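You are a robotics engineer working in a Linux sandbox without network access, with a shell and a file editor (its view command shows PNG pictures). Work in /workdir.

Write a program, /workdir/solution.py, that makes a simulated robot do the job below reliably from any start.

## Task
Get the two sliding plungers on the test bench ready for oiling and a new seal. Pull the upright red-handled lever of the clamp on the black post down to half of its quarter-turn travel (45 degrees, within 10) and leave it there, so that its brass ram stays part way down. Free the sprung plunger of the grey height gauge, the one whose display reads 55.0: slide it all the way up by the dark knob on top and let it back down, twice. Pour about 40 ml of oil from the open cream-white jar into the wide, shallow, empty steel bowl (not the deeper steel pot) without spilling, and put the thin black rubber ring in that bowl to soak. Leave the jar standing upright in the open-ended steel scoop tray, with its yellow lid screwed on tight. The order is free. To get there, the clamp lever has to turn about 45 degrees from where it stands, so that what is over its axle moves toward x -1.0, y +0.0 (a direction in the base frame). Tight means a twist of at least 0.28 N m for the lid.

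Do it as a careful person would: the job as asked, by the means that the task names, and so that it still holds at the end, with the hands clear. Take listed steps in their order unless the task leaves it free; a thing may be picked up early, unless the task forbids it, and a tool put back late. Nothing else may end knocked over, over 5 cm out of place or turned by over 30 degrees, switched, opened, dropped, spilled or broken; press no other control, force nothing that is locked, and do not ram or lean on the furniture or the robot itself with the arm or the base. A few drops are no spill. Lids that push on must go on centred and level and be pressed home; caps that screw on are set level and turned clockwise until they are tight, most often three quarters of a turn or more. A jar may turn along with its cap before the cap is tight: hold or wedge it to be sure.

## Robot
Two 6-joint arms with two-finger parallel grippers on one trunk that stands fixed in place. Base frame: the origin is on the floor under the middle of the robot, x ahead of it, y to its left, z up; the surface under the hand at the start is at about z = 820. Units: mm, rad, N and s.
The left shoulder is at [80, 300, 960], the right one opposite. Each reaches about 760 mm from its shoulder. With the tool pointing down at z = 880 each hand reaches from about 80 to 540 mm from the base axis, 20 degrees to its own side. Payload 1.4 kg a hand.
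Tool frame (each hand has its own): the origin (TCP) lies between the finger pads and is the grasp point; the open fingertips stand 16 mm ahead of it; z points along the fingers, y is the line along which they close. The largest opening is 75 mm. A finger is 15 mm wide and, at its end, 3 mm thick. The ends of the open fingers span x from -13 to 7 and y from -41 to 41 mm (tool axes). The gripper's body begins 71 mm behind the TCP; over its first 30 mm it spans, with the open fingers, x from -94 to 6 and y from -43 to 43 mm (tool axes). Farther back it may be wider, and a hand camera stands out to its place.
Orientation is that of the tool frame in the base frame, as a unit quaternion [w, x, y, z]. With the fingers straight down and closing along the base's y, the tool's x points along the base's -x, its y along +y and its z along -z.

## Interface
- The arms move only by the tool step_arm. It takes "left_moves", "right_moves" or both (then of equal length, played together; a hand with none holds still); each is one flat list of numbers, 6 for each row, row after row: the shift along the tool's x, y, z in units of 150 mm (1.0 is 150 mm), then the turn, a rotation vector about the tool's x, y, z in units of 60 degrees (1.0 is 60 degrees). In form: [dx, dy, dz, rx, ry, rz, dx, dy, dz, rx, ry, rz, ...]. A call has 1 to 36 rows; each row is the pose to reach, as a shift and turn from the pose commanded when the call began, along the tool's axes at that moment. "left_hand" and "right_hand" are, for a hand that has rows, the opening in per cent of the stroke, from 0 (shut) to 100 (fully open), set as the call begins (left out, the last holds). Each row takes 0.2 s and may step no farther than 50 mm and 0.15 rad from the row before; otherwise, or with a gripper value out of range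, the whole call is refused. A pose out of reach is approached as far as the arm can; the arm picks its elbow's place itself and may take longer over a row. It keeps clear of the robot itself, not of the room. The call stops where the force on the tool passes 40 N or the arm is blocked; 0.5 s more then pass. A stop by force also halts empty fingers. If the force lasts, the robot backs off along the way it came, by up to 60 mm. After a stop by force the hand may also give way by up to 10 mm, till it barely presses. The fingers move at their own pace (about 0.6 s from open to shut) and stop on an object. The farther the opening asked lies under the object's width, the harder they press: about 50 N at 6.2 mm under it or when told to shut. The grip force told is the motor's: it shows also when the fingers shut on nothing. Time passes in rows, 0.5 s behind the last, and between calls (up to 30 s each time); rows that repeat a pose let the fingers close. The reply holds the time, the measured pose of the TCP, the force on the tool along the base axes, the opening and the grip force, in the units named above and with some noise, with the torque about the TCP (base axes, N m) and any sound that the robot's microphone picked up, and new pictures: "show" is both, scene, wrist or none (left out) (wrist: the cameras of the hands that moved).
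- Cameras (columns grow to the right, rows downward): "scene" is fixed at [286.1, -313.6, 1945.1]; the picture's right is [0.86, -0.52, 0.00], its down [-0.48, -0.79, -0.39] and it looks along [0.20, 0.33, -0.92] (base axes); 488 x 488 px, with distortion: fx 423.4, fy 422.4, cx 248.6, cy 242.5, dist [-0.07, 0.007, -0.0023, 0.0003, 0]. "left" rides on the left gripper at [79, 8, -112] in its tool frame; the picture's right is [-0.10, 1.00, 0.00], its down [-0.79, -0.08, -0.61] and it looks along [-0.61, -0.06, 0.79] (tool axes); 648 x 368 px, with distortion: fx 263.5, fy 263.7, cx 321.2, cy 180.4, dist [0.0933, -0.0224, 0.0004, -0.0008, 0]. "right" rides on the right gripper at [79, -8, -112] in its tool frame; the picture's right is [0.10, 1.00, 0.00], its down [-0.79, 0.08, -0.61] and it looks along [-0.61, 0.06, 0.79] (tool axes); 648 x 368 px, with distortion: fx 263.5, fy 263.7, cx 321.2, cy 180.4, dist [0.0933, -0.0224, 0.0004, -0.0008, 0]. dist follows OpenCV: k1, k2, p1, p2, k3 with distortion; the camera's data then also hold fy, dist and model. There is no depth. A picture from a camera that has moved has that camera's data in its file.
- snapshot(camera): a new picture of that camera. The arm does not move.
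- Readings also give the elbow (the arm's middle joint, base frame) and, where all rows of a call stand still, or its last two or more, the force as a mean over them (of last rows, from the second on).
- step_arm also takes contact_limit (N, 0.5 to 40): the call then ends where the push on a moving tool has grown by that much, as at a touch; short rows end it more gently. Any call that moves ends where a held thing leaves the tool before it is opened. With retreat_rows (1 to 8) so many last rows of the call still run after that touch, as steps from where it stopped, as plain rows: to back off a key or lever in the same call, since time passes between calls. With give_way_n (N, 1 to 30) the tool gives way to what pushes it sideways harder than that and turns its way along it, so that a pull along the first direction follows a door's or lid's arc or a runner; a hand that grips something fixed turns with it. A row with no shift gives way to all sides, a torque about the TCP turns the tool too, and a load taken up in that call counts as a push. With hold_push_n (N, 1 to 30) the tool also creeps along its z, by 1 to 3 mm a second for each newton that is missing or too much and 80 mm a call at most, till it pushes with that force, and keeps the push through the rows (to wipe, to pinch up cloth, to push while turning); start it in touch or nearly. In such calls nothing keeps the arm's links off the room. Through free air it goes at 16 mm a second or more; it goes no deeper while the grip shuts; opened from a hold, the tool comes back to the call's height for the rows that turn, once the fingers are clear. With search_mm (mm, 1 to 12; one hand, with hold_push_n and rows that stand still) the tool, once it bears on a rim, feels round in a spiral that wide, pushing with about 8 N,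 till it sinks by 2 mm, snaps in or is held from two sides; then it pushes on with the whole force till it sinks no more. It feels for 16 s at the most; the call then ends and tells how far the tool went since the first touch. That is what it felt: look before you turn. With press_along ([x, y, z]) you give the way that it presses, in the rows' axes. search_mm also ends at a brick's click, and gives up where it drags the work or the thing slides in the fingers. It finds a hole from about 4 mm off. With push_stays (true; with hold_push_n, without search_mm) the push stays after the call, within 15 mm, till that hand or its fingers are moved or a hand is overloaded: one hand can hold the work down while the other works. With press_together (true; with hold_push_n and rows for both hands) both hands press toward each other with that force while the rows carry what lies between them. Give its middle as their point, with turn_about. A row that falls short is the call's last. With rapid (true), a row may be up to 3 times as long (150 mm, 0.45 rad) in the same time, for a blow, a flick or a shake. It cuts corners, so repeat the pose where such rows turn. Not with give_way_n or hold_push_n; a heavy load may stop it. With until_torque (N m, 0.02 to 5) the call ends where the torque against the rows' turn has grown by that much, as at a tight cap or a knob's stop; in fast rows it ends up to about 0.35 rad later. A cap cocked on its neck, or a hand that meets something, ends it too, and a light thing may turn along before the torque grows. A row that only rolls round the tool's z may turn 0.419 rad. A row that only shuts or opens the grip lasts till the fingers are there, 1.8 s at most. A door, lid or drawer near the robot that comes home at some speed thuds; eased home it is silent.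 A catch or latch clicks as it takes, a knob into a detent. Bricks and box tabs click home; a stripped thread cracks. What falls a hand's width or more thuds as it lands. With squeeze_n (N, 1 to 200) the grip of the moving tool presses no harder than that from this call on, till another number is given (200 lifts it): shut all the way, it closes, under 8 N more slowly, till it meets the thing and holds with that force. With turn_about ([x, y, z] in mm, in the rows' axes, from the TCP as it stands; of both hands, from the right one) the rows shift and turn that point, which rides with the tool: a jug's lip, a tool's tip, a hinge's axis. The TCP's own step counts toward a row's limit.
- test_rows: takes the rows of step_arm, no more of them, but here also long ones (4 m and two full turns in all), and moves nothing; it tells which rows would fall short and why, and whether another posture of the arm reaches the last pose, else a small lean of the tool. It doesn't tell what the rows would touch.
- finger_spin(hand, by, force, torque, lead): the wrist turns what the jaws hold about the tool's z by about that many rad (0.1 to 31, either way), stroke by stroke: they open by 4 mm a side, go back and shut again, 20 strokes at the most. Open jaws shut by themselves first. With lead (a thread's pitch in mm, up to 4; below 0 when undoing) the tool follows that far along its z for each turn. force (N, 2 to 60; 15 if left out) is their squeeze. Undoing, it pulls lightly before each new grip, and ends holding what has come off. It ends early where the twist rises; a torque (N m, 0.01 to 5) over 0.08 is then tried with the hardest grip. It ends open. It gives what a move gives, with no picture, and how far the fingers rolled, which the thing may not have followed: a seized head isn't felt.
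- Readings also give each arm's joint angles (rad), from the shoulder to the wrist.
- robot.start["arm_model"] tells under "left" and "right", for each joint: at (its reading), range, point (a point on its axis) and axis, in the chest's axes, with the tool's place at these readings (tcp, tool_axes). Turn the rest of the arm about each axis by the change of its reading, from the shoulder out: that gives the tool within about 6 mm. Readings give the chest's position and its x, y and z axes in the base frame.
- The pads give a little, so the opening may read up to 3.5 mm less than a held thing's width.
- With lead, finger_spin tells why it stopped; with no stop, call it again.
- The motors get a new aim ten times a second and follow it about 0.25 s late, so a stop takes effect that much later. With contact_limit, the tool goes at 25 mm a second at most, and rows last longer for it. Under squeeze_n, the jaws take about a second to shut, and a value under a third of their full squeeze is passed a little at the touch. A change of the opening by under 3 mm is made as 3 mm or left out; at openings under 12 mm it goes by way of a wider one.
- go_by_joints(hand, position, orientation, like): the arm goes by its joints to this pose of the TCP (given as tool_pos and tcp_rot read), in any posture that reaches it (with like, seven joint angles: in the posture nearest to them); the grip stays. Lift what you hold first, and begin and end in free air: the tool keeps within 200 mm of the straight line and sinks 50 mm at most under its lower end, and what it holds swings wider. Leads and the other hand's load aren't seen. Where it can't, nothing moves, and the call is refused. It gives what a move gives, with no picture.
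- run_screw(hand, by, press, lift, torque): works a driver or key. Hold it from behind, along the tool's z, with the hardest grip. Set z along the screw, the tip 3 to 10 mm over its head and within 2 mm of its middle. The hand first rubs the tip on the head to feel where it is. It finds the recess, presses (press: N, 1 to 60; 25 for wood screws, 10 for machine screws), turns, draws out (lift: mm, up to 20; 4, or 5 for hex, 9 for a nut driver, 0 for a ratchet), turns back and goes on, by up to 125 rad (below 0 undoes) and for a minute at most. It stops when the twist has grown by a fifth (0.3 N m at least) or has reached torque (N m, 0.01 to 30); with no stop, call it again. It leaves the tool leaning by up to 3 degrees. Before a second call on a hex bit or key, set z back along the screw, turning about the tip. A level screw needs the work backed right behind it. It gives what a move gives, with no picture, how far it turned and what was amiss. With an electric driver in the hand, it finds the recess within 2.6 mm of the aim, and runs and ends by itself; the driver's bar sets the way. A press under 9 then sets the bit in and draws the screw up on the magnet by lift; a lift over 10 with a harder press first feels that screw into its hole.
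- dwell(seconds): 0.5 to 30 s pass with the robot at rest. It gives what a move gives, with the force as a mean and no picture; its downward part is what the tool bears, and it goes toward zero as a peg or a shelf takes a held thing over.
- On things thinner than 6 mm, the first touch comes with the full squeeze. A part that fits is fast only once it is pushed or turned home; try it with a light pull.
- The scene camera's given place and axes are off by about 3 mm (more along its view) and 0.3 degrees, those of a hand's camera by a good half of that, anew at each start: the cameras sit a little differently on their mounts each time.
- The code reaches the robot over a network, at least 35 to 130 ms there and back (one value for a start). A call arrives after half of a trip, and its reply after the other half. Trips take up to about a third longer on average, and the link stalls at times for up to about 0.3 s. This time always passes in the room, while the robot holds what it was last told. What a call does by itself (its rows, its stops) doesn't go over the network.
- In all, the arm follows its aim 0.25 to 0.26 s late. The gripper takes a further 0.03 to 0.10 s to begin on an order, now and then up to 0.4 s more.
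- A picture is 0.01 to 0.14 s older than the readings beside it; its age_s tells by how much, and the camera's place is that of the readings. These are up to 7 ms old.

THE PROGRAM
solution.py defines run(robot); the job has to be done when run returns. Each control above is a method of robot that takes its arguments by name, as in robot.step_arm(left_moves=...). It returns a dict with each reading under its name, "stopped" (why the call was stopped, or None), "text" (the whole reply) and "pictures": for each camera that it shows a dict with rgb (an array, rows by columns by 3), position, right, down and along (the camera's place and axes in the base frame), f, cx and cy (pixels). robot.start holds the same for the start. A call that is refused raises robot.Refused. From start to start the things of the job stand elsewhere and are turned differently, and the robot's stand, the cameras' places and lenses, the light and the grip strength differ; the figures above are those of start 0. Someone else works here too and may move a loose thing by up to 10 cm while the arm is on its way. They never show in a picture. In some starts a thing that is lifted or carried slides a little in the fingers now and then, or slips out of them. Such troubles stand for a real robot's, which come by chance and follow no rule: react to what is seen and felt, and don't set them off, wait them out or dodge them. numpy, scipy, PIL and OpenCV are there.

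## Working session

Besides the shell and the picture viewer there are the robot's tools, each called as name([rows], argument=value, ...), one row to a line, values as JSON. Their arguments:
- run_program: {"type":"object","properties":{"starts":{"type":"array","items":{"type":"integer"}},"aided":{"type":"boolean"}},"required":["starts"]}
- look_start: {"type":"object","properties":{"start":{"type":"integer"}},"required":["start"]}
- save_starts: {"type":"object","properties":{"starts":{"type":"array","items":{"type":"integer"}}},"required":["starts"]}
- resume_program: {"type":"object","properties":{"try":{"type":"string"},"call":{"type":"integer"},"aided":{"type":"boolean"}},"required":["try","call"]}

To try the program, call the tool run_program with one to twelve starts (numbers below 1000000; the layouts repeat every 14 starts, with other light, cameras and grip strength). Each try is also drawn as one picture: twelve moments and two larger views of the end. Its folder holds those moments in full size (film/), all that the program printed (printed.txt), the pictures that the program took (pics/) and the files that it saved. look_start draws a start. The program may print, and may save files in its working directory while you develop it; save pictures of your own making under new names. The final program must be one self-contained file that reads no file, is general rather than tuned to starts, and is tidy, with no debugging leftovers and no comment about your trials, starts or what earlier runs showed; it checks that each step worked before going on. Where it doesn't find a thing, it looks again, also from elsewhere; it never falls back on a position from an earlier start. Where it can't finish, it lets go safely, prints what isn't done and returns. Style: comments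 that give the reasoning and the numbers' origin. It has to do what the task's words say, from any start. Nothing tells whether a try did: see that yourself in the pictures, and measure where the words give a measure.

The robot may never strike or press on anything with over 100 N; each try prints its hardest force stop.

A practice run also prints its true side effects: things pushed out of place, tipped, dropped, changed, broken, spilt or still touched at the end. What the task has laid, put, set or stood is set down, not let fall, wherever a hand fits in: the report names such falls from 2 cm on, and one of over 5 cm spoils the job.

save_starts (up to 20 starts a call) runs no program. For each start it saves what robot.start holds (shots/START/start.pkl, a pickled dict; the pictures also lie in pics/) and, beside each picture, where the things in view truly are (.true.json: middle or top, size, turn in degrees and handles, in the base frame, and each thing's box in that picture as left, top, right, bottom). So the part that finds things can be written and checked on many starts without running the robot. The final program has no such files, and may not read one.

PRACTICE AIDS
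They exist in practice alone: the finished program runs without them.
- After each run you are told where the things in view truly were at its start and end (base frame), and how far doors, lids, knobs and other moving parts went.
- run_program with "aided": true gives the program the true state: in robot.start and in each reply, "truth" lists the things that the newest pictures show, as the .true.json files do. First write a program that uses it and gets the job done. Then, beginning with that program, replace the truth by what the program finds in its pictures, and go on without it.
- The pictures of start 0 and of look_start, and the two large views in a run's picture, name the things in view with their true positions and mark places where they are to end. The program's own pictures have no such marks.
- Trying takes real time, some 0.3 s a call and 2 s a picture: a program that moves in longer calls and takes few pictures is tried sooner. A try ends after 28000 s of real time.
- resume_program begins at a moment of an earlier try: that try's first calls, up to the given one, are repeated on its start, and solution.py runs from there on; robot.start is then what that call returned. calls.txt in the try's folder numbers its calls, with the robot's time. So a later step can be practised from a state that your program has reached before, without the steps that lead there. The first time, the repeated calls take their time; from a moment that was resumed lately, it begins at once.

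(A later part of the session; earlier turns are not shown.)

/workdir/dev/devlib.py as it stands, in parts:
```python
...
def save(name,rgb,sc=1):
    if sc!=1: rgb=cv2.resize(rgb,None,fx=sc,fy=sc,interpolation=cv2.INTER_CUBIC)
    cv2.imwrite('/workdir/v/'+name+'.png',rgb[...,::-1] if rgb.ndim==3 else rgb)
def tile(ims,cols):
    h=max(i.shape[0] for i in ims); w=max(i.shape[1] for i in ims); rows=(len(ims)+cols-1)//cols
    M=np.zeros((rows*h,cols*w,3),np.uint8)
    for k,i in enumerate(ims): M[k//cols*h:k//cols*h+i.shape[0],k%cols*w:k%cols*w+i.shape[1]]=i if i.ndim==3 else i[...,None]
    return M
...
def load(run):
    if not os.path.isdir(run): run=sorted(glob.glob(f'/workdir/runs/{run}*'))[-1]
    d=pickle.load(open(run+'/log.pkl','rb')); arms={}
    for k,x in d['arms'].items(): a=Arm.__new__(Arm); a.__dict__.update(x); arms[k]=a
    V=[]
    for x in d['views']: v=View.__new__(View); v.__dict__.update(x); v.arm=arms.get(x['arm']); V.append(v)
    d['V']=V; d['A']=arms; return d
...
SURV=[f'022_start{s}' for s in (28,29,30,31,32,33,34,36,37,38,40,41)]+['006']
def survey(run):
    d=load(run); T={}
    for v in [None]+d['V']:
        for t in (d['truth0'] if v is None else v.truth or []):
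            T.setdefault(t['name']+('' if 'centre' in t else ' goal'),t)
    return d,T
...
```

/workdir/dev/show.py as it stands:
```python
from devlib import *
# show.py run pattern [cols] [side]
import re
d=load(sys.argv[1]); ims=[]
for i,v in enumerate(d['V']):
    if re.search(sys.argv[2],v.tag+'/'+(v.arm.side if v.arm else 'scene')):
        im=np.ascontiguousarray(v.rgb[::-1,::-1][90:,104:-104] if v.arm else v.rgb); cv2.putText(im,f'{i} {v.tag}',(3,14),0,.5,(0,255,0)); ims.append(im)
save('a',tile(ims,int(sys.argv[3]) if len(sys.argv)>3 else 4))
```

View /workdir/start0/pics/000_scene.png

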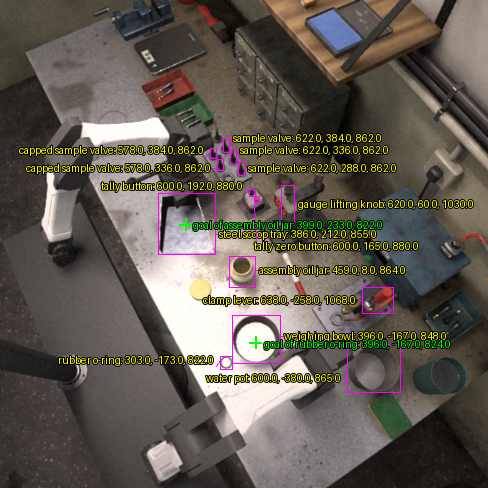

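```bash
cd /workdir/dev; cat > t23.py <<'E'
from devlib import *
for run in SURV:
    d,T=survey(run)
    f=lambda n:tuple(int(round(x)) for x in T[n]['centre'][:2])
    print(run[-2:],'jar',f('assembly oil jar'),'lid',f('lid'),'ring',f('rubber o-ring'),'bowl',f('weighing bowl'),'goal',[int(x) for x in T['steel scoop tray goal']['top'][:2]],int(T['steel scoop tray']['yaw']),'knob',T['gauge lifting knob']['handles'],'lever',T['clamp lever']['handles'])
print([ (k,{a:b for a,b in t.items() if a not in('name','box')}) for k,t in T.items()])
E
python t23.py; ls /workdir/runs | tr '\n' ' '
```

```text
28 jar (459, 8) lid (340, 30) ring (303, -173) bowl (396, -167) goal [399, 233] 70 knob [[620.0, 60.0, 1069.0]] lever [[638.0, -259.0, 1108.0]]
29 jar (431, -16) lid (390, 80) ring (321, -14) bowl (421, -158) goal [431, 359] 106 knob [[670.0, 110.0, 1069.0]] lever [[688.0, -209.0, 1108.0]]
30 jar (503, -40) lid (390, 30) ring (288, -158) bowl (425, -175) goal [454, 217] 73 knob [[670.0, 60.0, 1069.0]] lever [[688.0, -259.0, 1108.0]]
31 jar (513, 56) lid (390, 80) ring (436, -69) bowl (493, -239) goal [438, 261] 26 knob [[670.0, 110.0, 1069.0]] lever [[688.0, -209.0, 1108.0]]
32 jar (502, 113) lid (390, 80) ring (381, -86) bowl (502, -93) goal [381, 271] -90 knob [[670.0, 110.0, 1069.0]] lever [[688.0, -209.0, 1108.0]]
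33 jar (485, -18) lid (390, 30) ring (331, -148) bowl (512, -209) goal [389, 240] -64 knob [[670.0, 60.0, 1069.0]] lever [[688.0, -259.0, 1108.0]]
34 jar (463, -60) lid (390, 30) ring (380, -113) bowl (397, -246) goal [436, 248] 53 knob [[670.0, 60.0, 1069.0]] lever [[688.0, -259.0, 1108.0]]
36 jar (482, -13) lid (390, 30) ring (399, -202) bowl (511, -170) goal [495, 309] 15 knob [[670.0, 60.0, 1069.0]] lever [[688.0, -259.0, 1108.0]]
37 jar (495, 9) lid (390, 30) ring (300, -41) bowl (419, -183) goal [426, 193] 95 knob [[670.0, 60.0, 1069.0]] lever [[688.0, -259.0, 1108.0]]
38 jar (448, 10) lid (340, 30) ring (350, -151) bowl (453, -181) goal [416, 228] -144 knob [[620.0, 60.0, 1069.0]] lever [[638.0, -259.0, 1108.0]]
40 jar (453, -46) lid (390, 30) ring (385, -212) bowl (503, -203) goal [353, 206] 151 knob [[670.0, 60.0, 1069.0]] lever [[688.0, -259.0, 1108.0]]
41 jar (503, -18) lid (390, 30) ring (487, -155) bowl (365, -199) goal [484, 190] 12 knob [[670.0, 60.0, 1069.0]] lever [[688.0, -259.0, 1108.0]]
06 jar (519, 50) lid (390, 80) ring (304, -89) bowl (462, -121) goal [395, 268] 76 knob [[670.0, 110.0, 1069.0]] lever [[688.0, -209.0, 1108.0]]
[('clamp lever', {'centre': [688.0, -208.0, 1068.0], 'handles': [[688.0, -209.0, 1108.0]], 'moves': 'turns', 'axis': [0.0, -1.0, 0.0], 'pivot': [688.0, -194.0, 1003.0], 'now': 0.0, 'shut_open': [0.0, 90.0]}), ('gauge lifting knob', {'centre': [670.0, 110.0, 1030.0], 'handles': [[670.0, 110.0, 1069.0]], 'moves': 'slides', 'axis': [0.0, 0.0, 1.0], 'now': -0.0, 'shut_open': [0.0, 40.0]}), ('rubber o-ring', {'centre': [304.0, -89.0, 822.0], 'size': [32.0, 30.0, 4.0], 'yaw': 153.0, 'tilt': 0, 'foot_top_z': [820.0, 824.0]}), ('weigh bowl goal', {'top': [462.0, -121.0, 824.0], 'size': [76.0, 76.0], 'yaw': -54.0}), ('assembly oil jar',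 {'centre': [519.0, 50.0, 864.0], 'size': [68.0, 68.0, 88.0], 'yaw': -132.0, 'tilt': 0, 'foot_top_z': [820.0, 908.0]}), ('weighing bowl', {'centre': [462.0, -121.0, 848.0], 'size': [120.0, 117.0, 55.0], 'yaw': -54.0, 'tilt': 0, 'foot_top_z': [820.0, 875.0]}), ('steel scoop tray goal', {'top': [395.0, 268.0, 822.0], 'size': [80.0, 70.0], 'yaw': 76.0}), ('steel scoop tray', {'centre': [384.0, 246.0, 855.0], 'size': [172.0, 151.0, 70.0], 'yaw': 76.0, 'tilt': 0, 'foot_top_z': [820.0, 890.0]}), ('lid', {'centre': [390.0, 80.0, 827.0], 'size': [58.0, 57.0, 15.0], 'yaw': -180.0, 'tilt': 0, 'foot_top_z': [820.0, 835.0]}), ('dust cap', {'centre': [628.0, 386.0, 889.0], 'size': [13.0, 12.0, 13.0], 'yaw': -180.0, 'tilt': 0, 'foot_top_z': [882.0, 895.0]}), ('capped sample valve', {'centre': [628.0, 386.0, 862.0], 'size': [18.0, 18.0, 60.0], 'yaw': -180.0, 'tilt': 0, 'foot_top_z': [832.0, 892.0]}), ('water pot', {'centre': [650.0, -330.0, 865.0], 'size': [110.0, 107.0, 90.0], 'yaw': 180.0, 'tilt': 0, 'foot_top_z': [820.0, 910.0]}), ('tally button', {'centre': [650.0, 242.0, 880.0], 'moves': 'slides', 'axis': [0.0, 0.0, -1.0], 'now': -0.0, 'shut_open': [0.0, 4.0]}), ('tally zero button', {'centre': [650.0, 215.0, 880.0], 'moves': 'slides', 'axis': [0.0, 0.0, -1.0], 'now': -0.0, 'shut_open': [0.0, 4.0]}), ('clamp ram', {'centre': [660.0, -180.0, 982.0], 'moves': 'slides', 'axis': [0.0, 0.0, -1.0], 'now': 0.0, 'shut_open': [0.0, 33.0]}), ('sponge', {'centre': [630.0, -445.0, 836.0], 'corners': [[600.0, -490.0, 849.0], [660.0, -490.0, 823.0], [660.0, -400.0, 823.0], [600.0, -400.0, 823.0]], 'top_z': 852.0}), ('marker pen', {'centre': [632.0, -10.0, 829.0], 'size': [17.0, 17.0, 121.0], 'yaw': -10.0, 'tilt': 90, 'foot_top_z': [820.0, 838.0]}), ('sprung seal head', {'centre': [660.0, -180.0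, 929.0], 'moves': 'slides', 'axis': [0.0, 0.0, 1.0], 'now': -0.0, 'shut_open': [0.0, 5.0]}), ('marker cap', {'centre': [623.0, -60.0, 830.0], 'size': [18.0, 20.0, 44.0], 'yaw': -10.0, 'tilt': 90, 'foot_top_z': [820.0, 841.0]}), ('sample valve', {'centre': [672.0, 338.0, 862.0], 'size': [18.0, 18.0, 60.0], 'yaw': -180.0, 'tilt': 0, 'foot_top_z': [832.0, 892.0]}), ('water beaker', {'centre': [770.0, -430.0, 885.0], 'size': [84.0, 82.0, 130.0], 'yaw': -180.0, 'tilt': 0, 'foot_top_z': [820.0, 950.0]}), ('tester power switch', {'centre': [817.0, -25.0, 862.0], 'handles': [[810.0, -25.0, 862.0]], 'moves': 'turns', 'axis': [1.0, 0.0, 0.0], 'pivot': [830.0, -25.0, 862.0], 'now': 0.0, 'shut_open': [0.0, 60.0]}), ('ink pad', {'centre': [880.0, 250.0, 1338.0], 'size': [110.0, 144.0, 16.0], 'yaw': -90.0, 'tilt': 0, 'foot_top_z': [1330.0, 1346.0]}), ('test button', {'centre': [820.0, -90.0, 862.0], 'moves': 'slides', 'axis': [1.0, 0.0, 0.0], 'now': -0.0, 'shut_open': [0.0, 4.0]}), ('tester air cock', {'centre': [980.0, -310.0, 1020.0], 'handles': [[975.0, -310.0, 1050.0]], 'moves': 'turns', 'axis': [-1.0, 0.0, 0.0], 'pivot': [997.0, -310.0, 1000.0], 'now': -0.0, 'shut_open': [0.0, 90.0]})]
003_start3 004_start3 004_start4 005_start2 006_start7 007_start7 008_start7 009_start7 010_start7 011_start7 012_start7 013_start7 014_start7 015_start7 016_start7 017_start7 018_start7 019_start7 020_start7 021_start7 022_start28 022_start29 022_start30 022_start31 022_start32 022_start33 022_start34 022_start36 022_start37 022_start38 022_start40 022_start41 
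```

```bash
cd /workdir/dev; cat e6.py e7.py t15.py t17.py; python - <<'E'
from devlib import *
for r in ('007','008','009','010'):
    try:
        d=load(r); print(r,[(i,v.tag,v.arm.side if v.arm else 's') for i,v in enumerate(d['V'])])
    except Exception as e: print(r,e)
E
```

```text
@spied
def run(robot):
    L,R,T=resumed(robot,'008') if 0 else resumed(robot,'006'); C=lambda n:at_height(T[n]['centre'],0)
    JAR='assembly oil jar'; bowl=C('weighing bowl')+[4,2,0]
    go(L,vec(330,200,1000),aim(-20,70)); go(L,*posture(L,PARK))
    W=vec(320,10,BENCH); R2=aim(R.facing(W),90)
    R.line(W+120*UP,R2,step=20,smooth=True); R.line(W+55*UP,R2,step=10); r=R.line(W+34*UP,R2,step=2,contact_limit=5); P(r['stopped'],st(R))
    R.grip(75); R.line(R.p+UP*80,step=12); look(R,'set'); P(tr(JAR))
    for off,pitch in ((28,90),(35,85),(42,80)): see(R,W+88*UP,R.facing(W),pitch,off,170,f'in{off}')
    for off,pitch in ((35,80),(48,65),(58,55)): see(R,bowl+54*UP,R.facing(bowl),pitch,off,190,f'bowl{off}')
    go(R,*posture(R,PARK))
    go(L,vec(330,200,1000),aim(-20,70))
    for off,pitch in ((28,90),(35,85),(42,80)): v=see(L,W+88*UP,L.facing(W),pitch,off,170,f'in{off}') or v
    jar,_,sh,n=fit([v],jar_edges,W,I3,FLAT); P('jar',jar,sh,n)
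    lid=C('lid')+[3,1,0]; Rr=aim(L.facing(lid)+0,90,0)
    for h in (110,60):
        p=lid+h*UP; L.line(p,Rr); L.settle(p,Rr); v=look(L,'lid'); lid,_,sh,n=fit([v],lid_edges,lid,I3,FLAT); P('lid',lid,sh,n)
    L.line(lid+28*UP,Rr,step=8); r=L.line(lid+8*UP,Rr,step=2,contact_limit=5); P(r['stopped'],st(L))
    L.line(L.p+2*UP,Rr); P(st(L)); L.grip(0); P(st(L)); look(L,'lidheld')
    L.line(L.p+110*UP,step=12); v=look(L,'lidup'); P(tr('lid'),st(L))
    c,ax,sh,n=fit([v],lid_edges,L.p-18*UP,I3,HELD); inh=L.R.T@(c-L.p); P('lid in hand',inh,L.R.T@ax[:,2],sh,n)
    Rr=aim(L.facing(jar),90,0)
    for h in (110,96):
        p=jar+h*UP-Rr@inh; L.line(p,Rr,step=12); L.settle(p,Rr); v=look(L,'over'); j,_,sh,n=fit([v],jar_edges,jar,I3,FLAT); P('jar',j,sh,n,L.p-p); jar=j
    r=L.line(jar+66*UP-Rr@inh,Rr,step=1.5,contact_limit=5); P(r['stopped'],st(L),L.p+L.R@inh-jar); look(L,'on'); P(tr('lid'),tr(JAR))
    for k in range(3):
        p0,R0=L.p,L.R
        qs=L.follow([(p0,R0@yaw(a)) for a in np.linspace(0,30,7)[1:]])
        r=L.play(qs,hold_push_n=10); P(r['stopped'],st(L),L.p+L.R@inh-jar); look(L,'turn'); P(tr('lid'),tr(JAR))
    P(r['text'])
    L.play([L.q])
@spied
def run(robot):
    L,R,T=resumed(robot,'006'); C=lambda n:at_height(T[n]['centre'],0); JAR='assembly oil jar'
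    jar=C(JAR)+[3,2,0]
    go(L,vec(330,200,1000),aim(-20,70))
    Rr=aim(L.facing(jar),55)
    for back in (130,70):
        p=jar+42*UP-back*Rr[:,2]; L.line(p,Rr); L.settle(p,Rr); v=look(L,'pre')
        j,_,sh,n=fit([v],jar_edges,jar,I3,FREE); P('jar',j,sh,n,L.p-p); jar=j
    g=jar+42*UP; L.line(g-20*Rr[:,2],Rr,step=12); L.line(g,Rr,step=6); L.grip(0); P(st(L))
    L.line(L.p+UP*40,step=8,smooth=True)
    W=vec(310,10,BENCH); R2=aim(L.facing(W),55)
    L.line(W+72*UP,R2,step=20,smooth=True)
    L.line(W+50*UP,R2,step=8)
    for k in range(4): L.line(L.p-4*UP,R2,step=2); P(st(L))
    L.grip(75); L.line(L.p-90*R2[:,2],step=12); v=look(L,'set'); P(tr(JAR))
    jar,_,sh,n=fit([v],jar_edges,W,I3,FLAT); P('jar',jar,sh,n)
    L.line(L.p+40*UP)
    lid=C('lid')+[3,1,0]; Rr=aim(L.facing(lid),90,0)
    for h in (115,60):
        p=lid+h*UP; L.line(p,Rr); L.settle(p,Rr); v=look(L,'lid'); lid,_,sh,n=fit([v],lid_edges,lid,I3,FLAT); P('lid',lid,sh,n)
    L.line(lid+19*UP,Rr,step=8); L.settle(lid+19*UP,Rr); P(st(L)); L.grip(0); P(st(L)); look(L,'lidheld')
    L.line(lid+120*UP,step=12); v=look(L,'lidup'); P(tr('lid'),st(L))
    c,ax,sh,n=fit([v],lid_edges,L.p-18*UP,I3,HELD); inh=L.R.T@(c-L.p); P('lid in hand',inh,L.R.T@ax[:,2],sh,n)
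    Rr=aim(L.facing(jar),90,-100)
    for h in (104,95):
        p=jar+h*UP-Rr@inh; L.line(p,Rr,step=12); L.settle(p,Rr); v=look(L,'over'); j,_,sh,n=fit([v],jar_edges,jar,I3,FLAT); P('jar',j,sh,n,L.p-p); jar=j
    for k in range(8): L.line(at_height(jar-Rr@inh,L.p[2]-BENCH-4),Rr,step=2); P(st(L),L.p+L.R@inh-jar)
    look(L,'on'); P(tr('lid'),tr(JAR))
    def twist(deg,n=6,**kw):
        p0,R0=L.p,L.R; R0=aim(heading(-R0[:,0]),90)
        qs=L.follow([(p0,R0@yaw(a)) for a in np.linspace(0,deg,n+1)[1:]])
        r=L.play(qs+qs[-1:]*2,**kw); P(deg,r['stopped'],st(L),L.p+L.R@inh-jar,L.q[5].round(2)); look(L,'turn'); P('    ',tr('lid'),tr(JAR)); return r
    for rep in range(3):
        for k in range(5): r=twist(40,hold_push_n=12 if rep<2 else 28)
        L.line(L.p,L.R); P(st(L)); L.grip(72); P(st(L)); twist(-200,30); L.grip(0)
    for k in range(2): r=twist(40,hold_push_n=12)
    L.line(L.p+40*UP); look(L,'lift'); P(st(L),tr('lid'),tr(JAR))
from devlib import *
exec(open('models.py').read())
d=load('008'); V=d['V']
idx=[0,1,2,5,6,7,8,9,10]; W=[V[i] for i in idx]
c0=[vec(521.5,52.5,820),vec(520.2,51.6,820),vec(520.5,53,820),vec(313,-3,820),vec(311.5,-2.9,820),vec(311.4,-2.6,820),vec(312,2,821),vec(312,1.5,821),vec(312,1,821)]
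def E(v,x):
    k=[w is v for w in W].index(True); f=c0[k]+x[8+3*k:11+3*k]; ro,ri,hn,rc,hc,hu,rf,_=x[:8]
    steep=unit(v.o-f-88*UP)[2]>0.62
    out=[(arc(v,f,UP,ro,88,'far'),'grey','step'),(arc(v,f,UP,ri,88,'near'),'grey','rise'),(arc(v,f,UP,rc,hc,'near'),'yellow','fall'),(arc(v,f,UP,ro,hu,'near'),'yellow','rise'),(flanks(v,f,UP,34,10,46),'grey','step'),(flanks(v,f,UP,ro,75,87,4),'grey','step')]
    if steep: out.append((arc(v,f,UP,ri,hn,'far'),'grey','rise'))
    if v is W[2]: out=out[2:]
    return out
x,sh=shape_fit(W,E,np.r_[26,23.3,68,28.8,70,72,30,0,np.zeros(27)],np.r_[[1]*8,[2]*27]); print(x[:8],sh); print(x[8:].reshape(-1,3))
from devlib import *
d=load('011'); L=d['A']['left']
L.read(d['start']); p,R=L.chain(L.q)[:2]; qc=L.q.copy(); D=[];TAU=[];LE=[];Q=[]
for n,kw,r,t in d['calls']:
    if n!='step_arm': continue
    if 'hold_push_n' in kw or r['stopped']: break
    m=np.array(kw['left_moves'][-6:]); p=p+R@m[:3]*150; R=R@turn(m[3:]*np.pi/3)
    L.read(r); qc,_=L.angles(p,R,L.q); tp,_,P_,ax=L.chain(L.q)
    tau=np.cross(ax,(tp-P_)/1000)@L.force+ax@L.torque
    D.append((qc-L.q)*1000); TAU.append(tau); Q.append(L.q)
D=np.array(D); TAU=np.array(TAU); pl=d['plays']
for k in range(len(D)): print(k,D[k].round(1),TAU[k],pl[k]['lean1'].astype(int),((pl[k]['qs'][-1]-pl[k]['q1'])*1000).round(1))
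for j in range(6):
    a=np.polyfit(D[:,j],TAU[:,j],1); print(j,a*[1000,1],np.std(np.polyval(a,D[:,j])-TAU[:,j]))
007 [Errno 2] No such file or directory: '/workdir/runs/007_start7/log.pkl'
008 [(0, 'pre', 'left'), (1, 'pre', 'left'), (2, 'around', 'left'), (3, 'held', 'left'), (4, 'lifted', 'left'), (5, 'set', 'left'), (6, 'in25', 'left'), (7, 'in35', 'left'), (8, 'pre', 'right'), (9, 'pre', 'right'), (10, 'held', 'right'), (11, 'lifted', 'right'), (12, 'tilt35', 'right'), (13, 'tilt35', 'left'), (14, 'tilt40', 'right'), (15, 'tilt40', 'left'), (16, 'tilt45', 'right'), (17, 'tilt45', 'left'), (18, 'tilt50', 'right'), (19, 'tilt50', 'left'), (20, 'tilt55', 'right'), (21, 'tilt55', 'left'), (22, 'tilt60', 'right'), (23, 'tilt60', 'left'), (24, 'tilt65', 'right'), (25, 'tilt65', 'left'), (26, 'tilt70', 'right'), (27, 'tilt70', 'left'), (28, 'tilt75', 'right'), (29, 'tilt75', 'left'), (30, 'tilt80', 'right'), (31, 'tilt80', 'left'), (32, 'after', 'left')]
009 []
010 [(0, 'pre', 'left'), (1, 'pre', 'left'), (2, 'set', 'left'), (3, 'lid', 'left'), (4, 'lid', 'left'), (5, 'lidheld', 'left'), (6, 'lidup', 'left'), (7, 'over', 'left'), (8, 'over', 'left'), (9, 'on', 'left'), (10, 'turn', 'left'), (11, 'turn', 'left'), (12, 'turn', 'left'), (13, 'turn', 'left')]
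```

```bash
cd /workdir/dev; python show.py 008 '^(pre|around|held|lifted|set|in\d+)/' 4; cat /workdir/runs/008_start7/out.txt | cut -c1-260 | head -40
```

```text
jar [521.49  52.48 819.6 ] 0.7991264462471008 111 [0.84 0.66 1.71]
jar [520.15  51.62 819.63] 0.7536059617996216 111 [-0.03 -0.23  0.29]
left p=[521.   52.4 861.9] z=[ 0.51 -0.27 -0.82] F=[-6.2  2.  -0.1] T=[ 0.03 -0.03  0.06] open=75.0 gf=0.0 [0.9  0.77 0.31]
left p=[522.   52.2 862.1] z=[ 0.51 -0.27 -0.82] F=[-4.61  2.31  0.16] T=[-0.08 -0.04 -0.01] open=65.0 gf=60.0
{'name': 'assembly oil jar', 'centre': [519.0, 50.0, 864.0], 'size': [68.0, 68.0, 88.0], 'yaw': -132.0, 'tilt': 0, 'foot_top_z': [820.0, 908.0]}
left p=[516.   56.2 877.8] z=[ 0.48 -0.26 -0.84] F=[ 0.6 -0.4 -3.1] T=[-0.01 -0.07  0.02] open=65.0 gf=60.0
{'name': 'assembly oil jar', 'centre': [513.0, 53.0, 879.0], 'size': [68.0, 68.0, 88.0], 'yaw': -132.0, 'tilt': 2, 'foot_top_z': [833.0, 924.0]}
in hand [ -2.39   1.28 -40.92] [ 0.02 -0.    1.  ] 0.8057383298873901 30
left p=[313.1  -0.4 891. ] z=[ 0.38 -0.44 -0.81] F=[ 1.7 -1.8 -1.5] T=[ 0.02 -0.02  0.02] open=65.0 gf=59.9
stopped in row 8 (left hand): the force on the tool changed by as much as was asked; the commanded pose now lies on the row's line, as far along as the tool got left p=[312.1  -1.8 864.5] z=[ 0.37 -0.45 -0.81] F=[ 0.   0.5 -0.2] T=[0.   0.   0.07] open=65.0 gf
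{'name': 'assembly oil jar', 'centre': [309.0, -3.0, 864.0], 'size': [68.0, 68.0, 88.0], 'yaw': -154.0, 'tilt': 0, 'foot_top_z': [820.0, 908.0]}
jar [313.07  -3.16 820.  ] 0.8271702527999878 111
no 15
jar [312.75  -2.4  821.77] 0.2399589866399765 107 [0.42 1.4  0.23]
jar [312.35   0.52 822.76] 0.34632307291030884 108 [ 0.08 -0.45 -0.78]
right p=[312.9  -0.7 864.6] z=[ 0.01 -0.   -1.  ] F=[0.3 0.  1.5] T=[-0.02  0.03 -0.04] open=75.0 gf=0.1 [ 0.6  -1.17 -0.19]
right p=[313.2  -0.7 864. ] z=[ 0. -0. -1.] F=[1.76 1.9  2.4 ] T=[-0.01  0.08 -0.03] open=66.5 gf=59.7
right p=[314.3  -0.5 937.5] z=[-0.   -0.01 -1.  ] F=[-1.5 -1.3 -2.9] T=[ 0.04 -0.02  0.03] open=65.7 gf=55.1
{'name': 'assembly oil jar', 'centre': [312.0, -3.0, 937.0], 'size': [68.0, 68.0, 88.0], 'yaw': -149.0, 'tilt': 1, 'foot_top_z': [892.0, 981.0]}
in hand [-0.14  1.62 40.48] [ 0.01 -0.01 -1.  ] 0.8795710206031799 42
35 34.25939859914927 {'name': 'assembly oil jar', 'centre': [495.0, -110.0, 937.0], 'size': [68.0, 68.0, 88.0], 'yaw': -178.0, 'tilt': 34, 'foot_top_z': [876.0, 997.0]} taken
40 39.91453377197063 {'name': 'assembly oil jar', 'centre': [497.0, -106.0, 940.0], 'size': [68.0, 68.0, 88.0], 'yaw': 180.0, 'tilt': 40, 'foot_top_z': [878.0, 1001.0]} taken
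45 44.859331942077944 {'name': 'assembly oil jar', 'centre': [500.0, -107.0, 940.0], 'size': [68.0, 68.0, 88.0], 'yaw': 179.0, 'tilt': 45, 'foot_top_z': [879.0, 1002.0]} taken
50 49.512832829687305 {'name': 'assembly oil jar', 'centre': [500.0, -106.0, 939.0], 'size': [68.0, 68.0, 88.0], 'yaw': 177.0, 'tilt': 49, 'foot_top_z': [877.0, 1000.0]} taken
55 54.88989714446489 {'name': 'assembly oil jar', 'centre': [501.0, -106.0, 937.0], 'size': [68.0, 68.0, 88.0], 'yaw': 175.0, 'tilt': 55, 'foot_top_z': [877.0, 997.0]} taken
60 60.000575855304966 {'name': 'assembly oil jar', 'centre': [502.0, -105.0, 937.0], 'size': [68.0, 68.0, 88.0], 'yaw': 170.0, 'tilt': 60, 'foot_top_z': [878.0, 996.0]} taken
65 64.80013451974453 {'name': 'assembly oil jar', 'centre': [501.0, -106.0, 939.0], 'size': [68.0, 68.0, 88.0], 'yaw': 167.0, 'tilt': 65, 'foot_top_z': [882.0, 997.0]} taken
70 70.0070143964852 {'name': 'assembly oil jar', 'centre': [500.0, -105.0, 945.0], 'size': [68.0, 68.0, 88.0], 'yaw': 160.0, 'tilt': 70, 'foot_top_z': [889.0, 1000.0]} taken
75 75.51969260741906 {'name': 'assembly oil jar', 'centre': [502.0, -107.0, 953.0], 'size': [68.0, 68.0, 88.0], 'yaw': 151.0, 'tilt': 75, 'foot_top_z': [901.0, 1006.0]} taken
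80 80.46573878611024 {'name': 'assembly oil jar', 'centre': [499.0, -106.0, 956.0], 'size': [68.0, 68.0, 88.0], 'yaw': 141.0, 'tilt': 80, 'foot_top_z': [906.0, 1006.0]} taken
[{'name': 'clamp lever', 'centre': [688.0, -208.0, 1068.0], 'handles': [[688.0, -209.0, 1108.0]], 'moves': 'turns', 'axis': [0.0, -1.0, 0.0], 'pivot': [688.0, -194.0, 1003.0], 'now': 0.0, 'shut_open': [0.0, 90.0]}, {'name': 'gauge lifting knob', 'centre': [670
```

View /workdir/v/a.png

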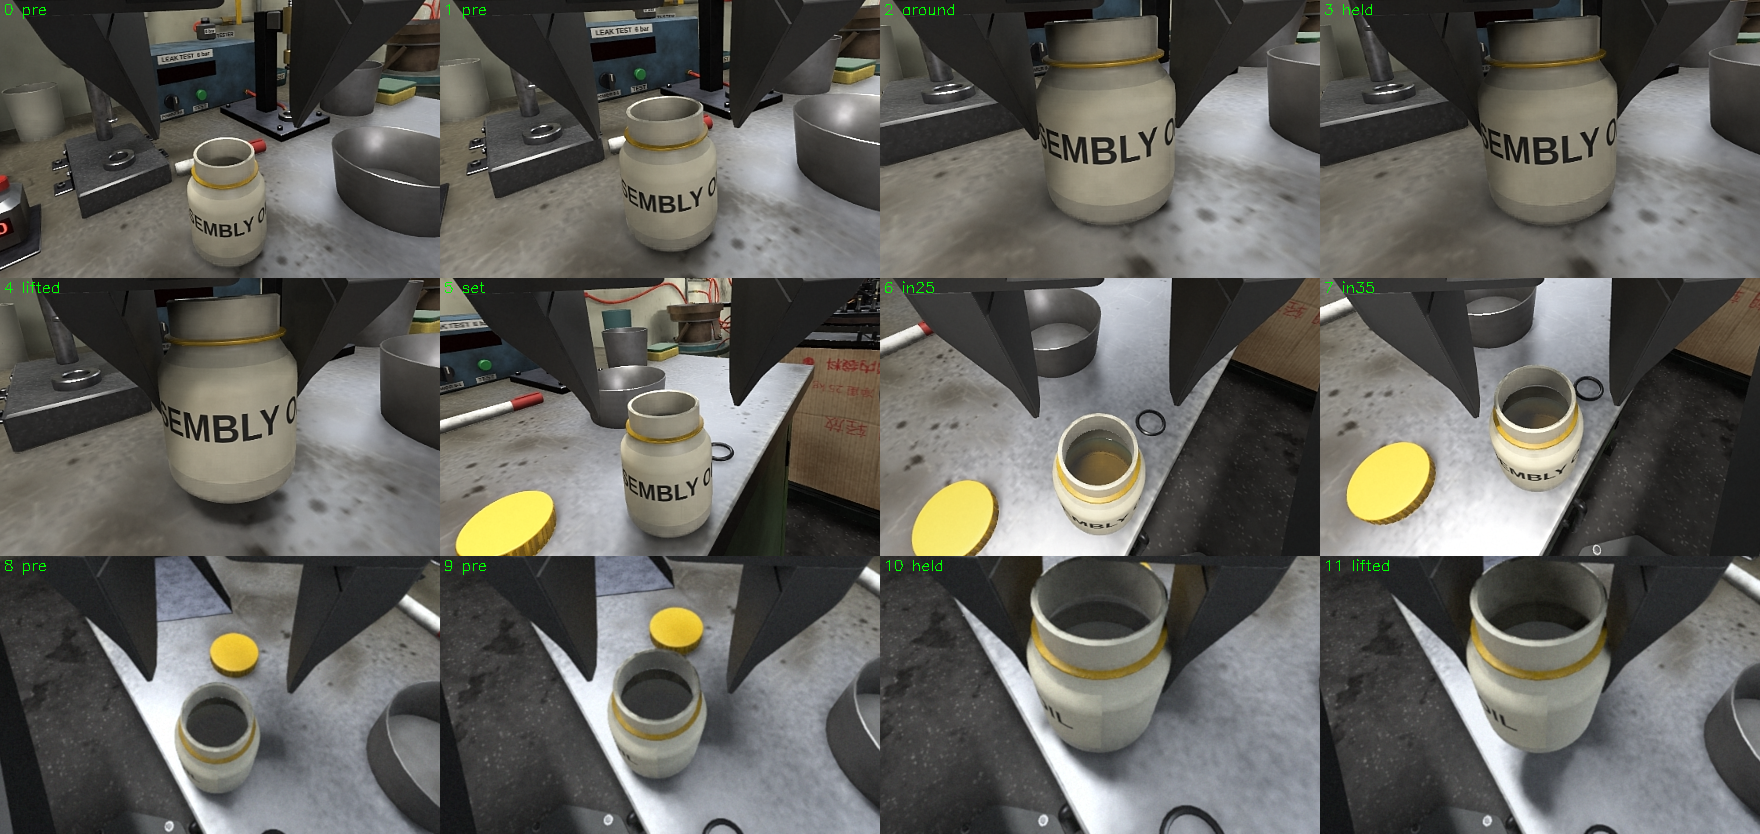

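```bash
cd /workdir/runs; for r in 011 012 013; do echo "== $r"; grep -v '^left' ${r}_start7/out.txt | sed -e "s/'centre': //g; s/'foot_top_z': \[[^]]*\]//g; s/left p=\[[^]]*\] z=\[[^]]*\]//" | cut -c1-190 | tail -n 22; done
```

```text
== 011
jar [521.84  53.58 819.61] 0.9215224981307983 147 [ 0.14  0.37 -0.17]
jar [520.34  51.04 819.74] 0.9370108842849731 146 [ 0.61 -1.68  0.32]
{[310.0, 7.0, 864.0], 'yaw': -152.0, 'tilt': 0, }
jar [313.64   8.44 820.  ] 0.822730541229248 147
lid [392.58  80.18 820.  ] 0.8674699068069458 83
lid [392.01  80.51 820.  ] 0.9277108311653137 83
{[391.0, 79.0, 924.0], 'yaw': 180.0, 'tilt': 1, }  F=[-2.   3.2 -2.3] T=[-0.02  0.01 -0.02] open=56.2 gf=59.8
lid in hand [-0.67  0.03 19.51] [ 0.02  0.01 -1.  ] 1.0 58
jar [312.68   7.68 820.  ] 0.4926522374153137 175 [-0.35 -0.08  0.28]
jar [312.68   7.78 820.  ] 0.43397802114486694 167 [-2.78  0.62 -0.32]
{[310.0, 4.0, 915.0], 'yaw': -96.0, 'tilt': 0, } {[310.0, 7.0, 864.0], 'yaw': -152.0, 'tilt': 0, }
40 None  F=[-3.49  5.09 12.81] T=[ 0.03 -0.22  0.14] open=56.2 gf=60.1 [-1.77  5.83 85.78] 0.96
     {[308.0, 13.0, 915.0], 'yaw': -135.0, 'tilt': 0, } {[313.0, 13.0, 864.0], 'yaw': -178.0, 'tilt': 0, }
40 None  F=[-0.38  4.56 14.91] T=[-0.29 -0.18  0.09] open=56.2 gf=60.1 [ 7.24  5.23 84.83] 0.31
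     {[318.0, 14.0, 915.0], 'yaw': -175.0, 'tilt': 3, } {[323.0, 11.0, 864.0], 'yaw': 146.0, 'tilt': 0, }
40 None  F=[ 3.1  -0.85 14.61] T=[-0.25  0.01  0.04] open=56.2 gf=60.1 [16.03 -4.6  85.43] -0.32
     {[328.0, 4.0, 915.0], 'yaw': 145.0, 'tilt': 4, } {[331.0, 0.0, 865.0], 'yaw': 108.0, 'tilt': 2, }
40 None  F=[ 4.16 -4.75 14.3 ] T=[-0.22  0.2   0.1 ] open=56.2 gf=60.5 [ 17.48 -14.68  86.01] -0.97
     {[331.0, -7.0, 915.0], 'yaw': 104.0, 'tilt': 2, } {[330.0, -13.0, 864.0], 'yaw': 69.0, 'tilt': 1, }
40 None  F=[ 0.93 -4.07 12.99] T=[-0.15  0.26  0.07] open=56.2 gf=59.9 [ 13.36 -20.11  85.94] -1.65
     {[325.0, -16.0, 915.0], 'yaw': 63.0, 'tilt': 1, } {[321.0, -19.0, 864.0], 'yaw': 30.0, 'tilt': 0, }
== 012
== 013
200 10 None  F=[ 3.08 -4.73  8.67] T=[0.07 0.08 0.06] open=56.5 gf=60.5 -1.63 []
     {[315.0, 6.0, 905.0], 'yaw': -136.0, 'tilt': 0, } {[315.0, 6.0, 864.0], 'yaw': -20.0, 'tilt': 0, }
200 0 None  F=[ 1.8 -1.3 -0.8] T=[-0.01 -0.09  0.01] open=56.5 gf=59.7 -1.64 []
     {[314.0, 8.0, 905.0], 'yaw': -136.0, 'tilt': 0, } {[314.0, 8.0, 864.0], 'yaw': -20.0, 'tilt': 0, }
0 0 None  F=[ 2.92 -2.52 -0.1 ] T=[ 0.07 -0.01 -0.04] open=71.5 gf=0.2 1.63 []
     {[314.0, 8.0, 905.0], 'yaw': -136.0, 'tilt': 0, } {[314.0, 8.0, 864.0], 'yaw': -20.0, 'tilt': 0, }
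0 28 None  F=[ 2.2 -1.1 23.1] T=[ 0.13 -0.19 -0.04] open=56.1 gf=59.9 1.63 []
     {[314.0, 8.0, 905.0], 'yaw': -136.0, 'tilt': 0, } {[314.0, 8.0, 864.0], 'yaw': -20.0, 'tilt': 0, }
40 28 None  F=[ 2.09 -0.42 26.61] T=[ 0.34 -0.11  0.08] open=56.1 gf=60.2 0.97 []
     {[313.0, 9.0, 905.0], 'yaw': -175.0, 'tilt': 1, } {[313.0, 8.0, 864.0], 'yaw': -21.0, 'tilt': 1, }
80 28 None  F=[ 0.47 -0.89 26.32] T=[ 0.3  -0.08  0.14] open=56.1 gf=59.5 0.33 []
     {[311.0, 10.0, 905.0], 'yaw': 145.0, 'tilt': 1, } {[311.0, 9.0, 864.0], 'yaw': -28.0, 'tilt': 1, }
120 28 None  F=[-0.22 -1.98 25.29] T=[-0.25 -0.41  0.08] open=56.1 gf=60.0 -0.29 []
     {[303.0, 20.0, 904.0], 'yaw': 105.0, 'tilt': 1, } {[302.0, 20.0, 864.0], 'yaw': -66.0, 'tilt': 1, }
160 28 None  F=[ 0.16  0.07 25.27] T=[-0.43 -0.24  0.1 ] open=56.1 gf=59.5 -0.94 []
     {[311.0, 32.0, 905.0], 'yaw': 65.0, 'tilt': 2, } {[310.0, 34.0, 865.0], 'yaw': -105.0, 'tilt': 2, }
200 28 None  F=[ 0.17  1.69 24.83] T=[-0.4  -0.06  0.05] open=56.1 gf=59.6 -1.61 []
     {[324.0, 35.0, 905.0], 'yaw': 26.0, 'tilt': 3, } {[324.0, 37.0, 865.0], 'yaw': -144.0, 'tilt': 3, }
200 0 None  F=[-0.8  2.4  0.1] T=[ 0.12 -0.08  0.05] open=56.1 gf=59.7 -1.63 []
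     {[323.0, 25.0, 905.0], 'yaw': 25.0, 'tilt': 1, } {[322.0, 26.0, 865.0], 'yaw': -145.0, 'tilt': 1, }
0 0 None  F=[ 0.64 -0.68 -0.62] T=[ 0.04 -0.05 -0.03] open=72.1 gf=0.1 1.63 []
     {[256.0, 22.0, 904.0], 'yaw': 62.0, 'tilt': 12, } {[264.0, 22.0, 865.0], 'yaw': -108.0, 'tilt': 12, }
```

```bash
cd /workdir/dev; python - <<'E'
from devlib import *
import glob
for r in sorted(glob.glob('/workdir/runs/0[012]*_start7')):
    try: d=load(r)
    except Exception as e: continue
    for i,(n,kw,rep,t) in enumerate(d['calls']):
        if rep.get('stopped') and 'left the tool' in rep['stopped']: print(r,i,rep['time'],rep['stopped'][:100],rep['left_tool_pos'],rep['left_opening'])
    print(r[-10:],len(d['calls']),d['calls'][-1][2].get('time'))
E
ls /workdir/runs/021_start7; tail -5 /workdir/runs/021_start7/calls.txt | cut -c1-200
```

```text
006_start7 150 None
008_start7 82 None
009_start7 6 166.0
010_start7 62 115.4
011_start7 79 133.8
012_start7 129 None
013_start7 155 None
014_start7 84 None
015_start7 101 167.4
016_start7 106 None
017_start7 96 None
/workdir/runs/018_start7 9 63.1 stopped in row 12 (left hand): the held thing left the tool; the commanded pose is now the measured  [372.7, 39.2, 903.6] 49.0
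018_start7 141 None
/workdir/runs/019_start7 9 62.5 stopped in row 8 (left hand): the held thing left the tool; the commanded pose is now the measured o [439.2, 41.9, 902.2] 45.0
019_start7 141 None
020_start7 24 None
021_start7 171 None
calls.txt
film
film.png
log.pkl
out.txt
pics
printed.txt
solution.py
203 247.9 s snapshot
204 249.5 s step_arm
205 252.1 s step_arm
206 252.2 s snapshot
207 252.3 s snapshot
```

```bash
cd /workdir/dev; python - <<'E'
from devlib import *
ims=[]
for r in ('022_start28','022_start32'):
    d=load(r); ims+=[np.ascontiguousarray(v.rgb[::-1,::-1]) for v in d['V'][17:21]]
save('b',tile([ims[i] for i in (0,1,2,3,4,7)],2))
E
python show.py 014 '^(knob|kgrip|k70|kdone|lever|lgrip|l45|ldone)/' 4
```

```text
(no output)
```

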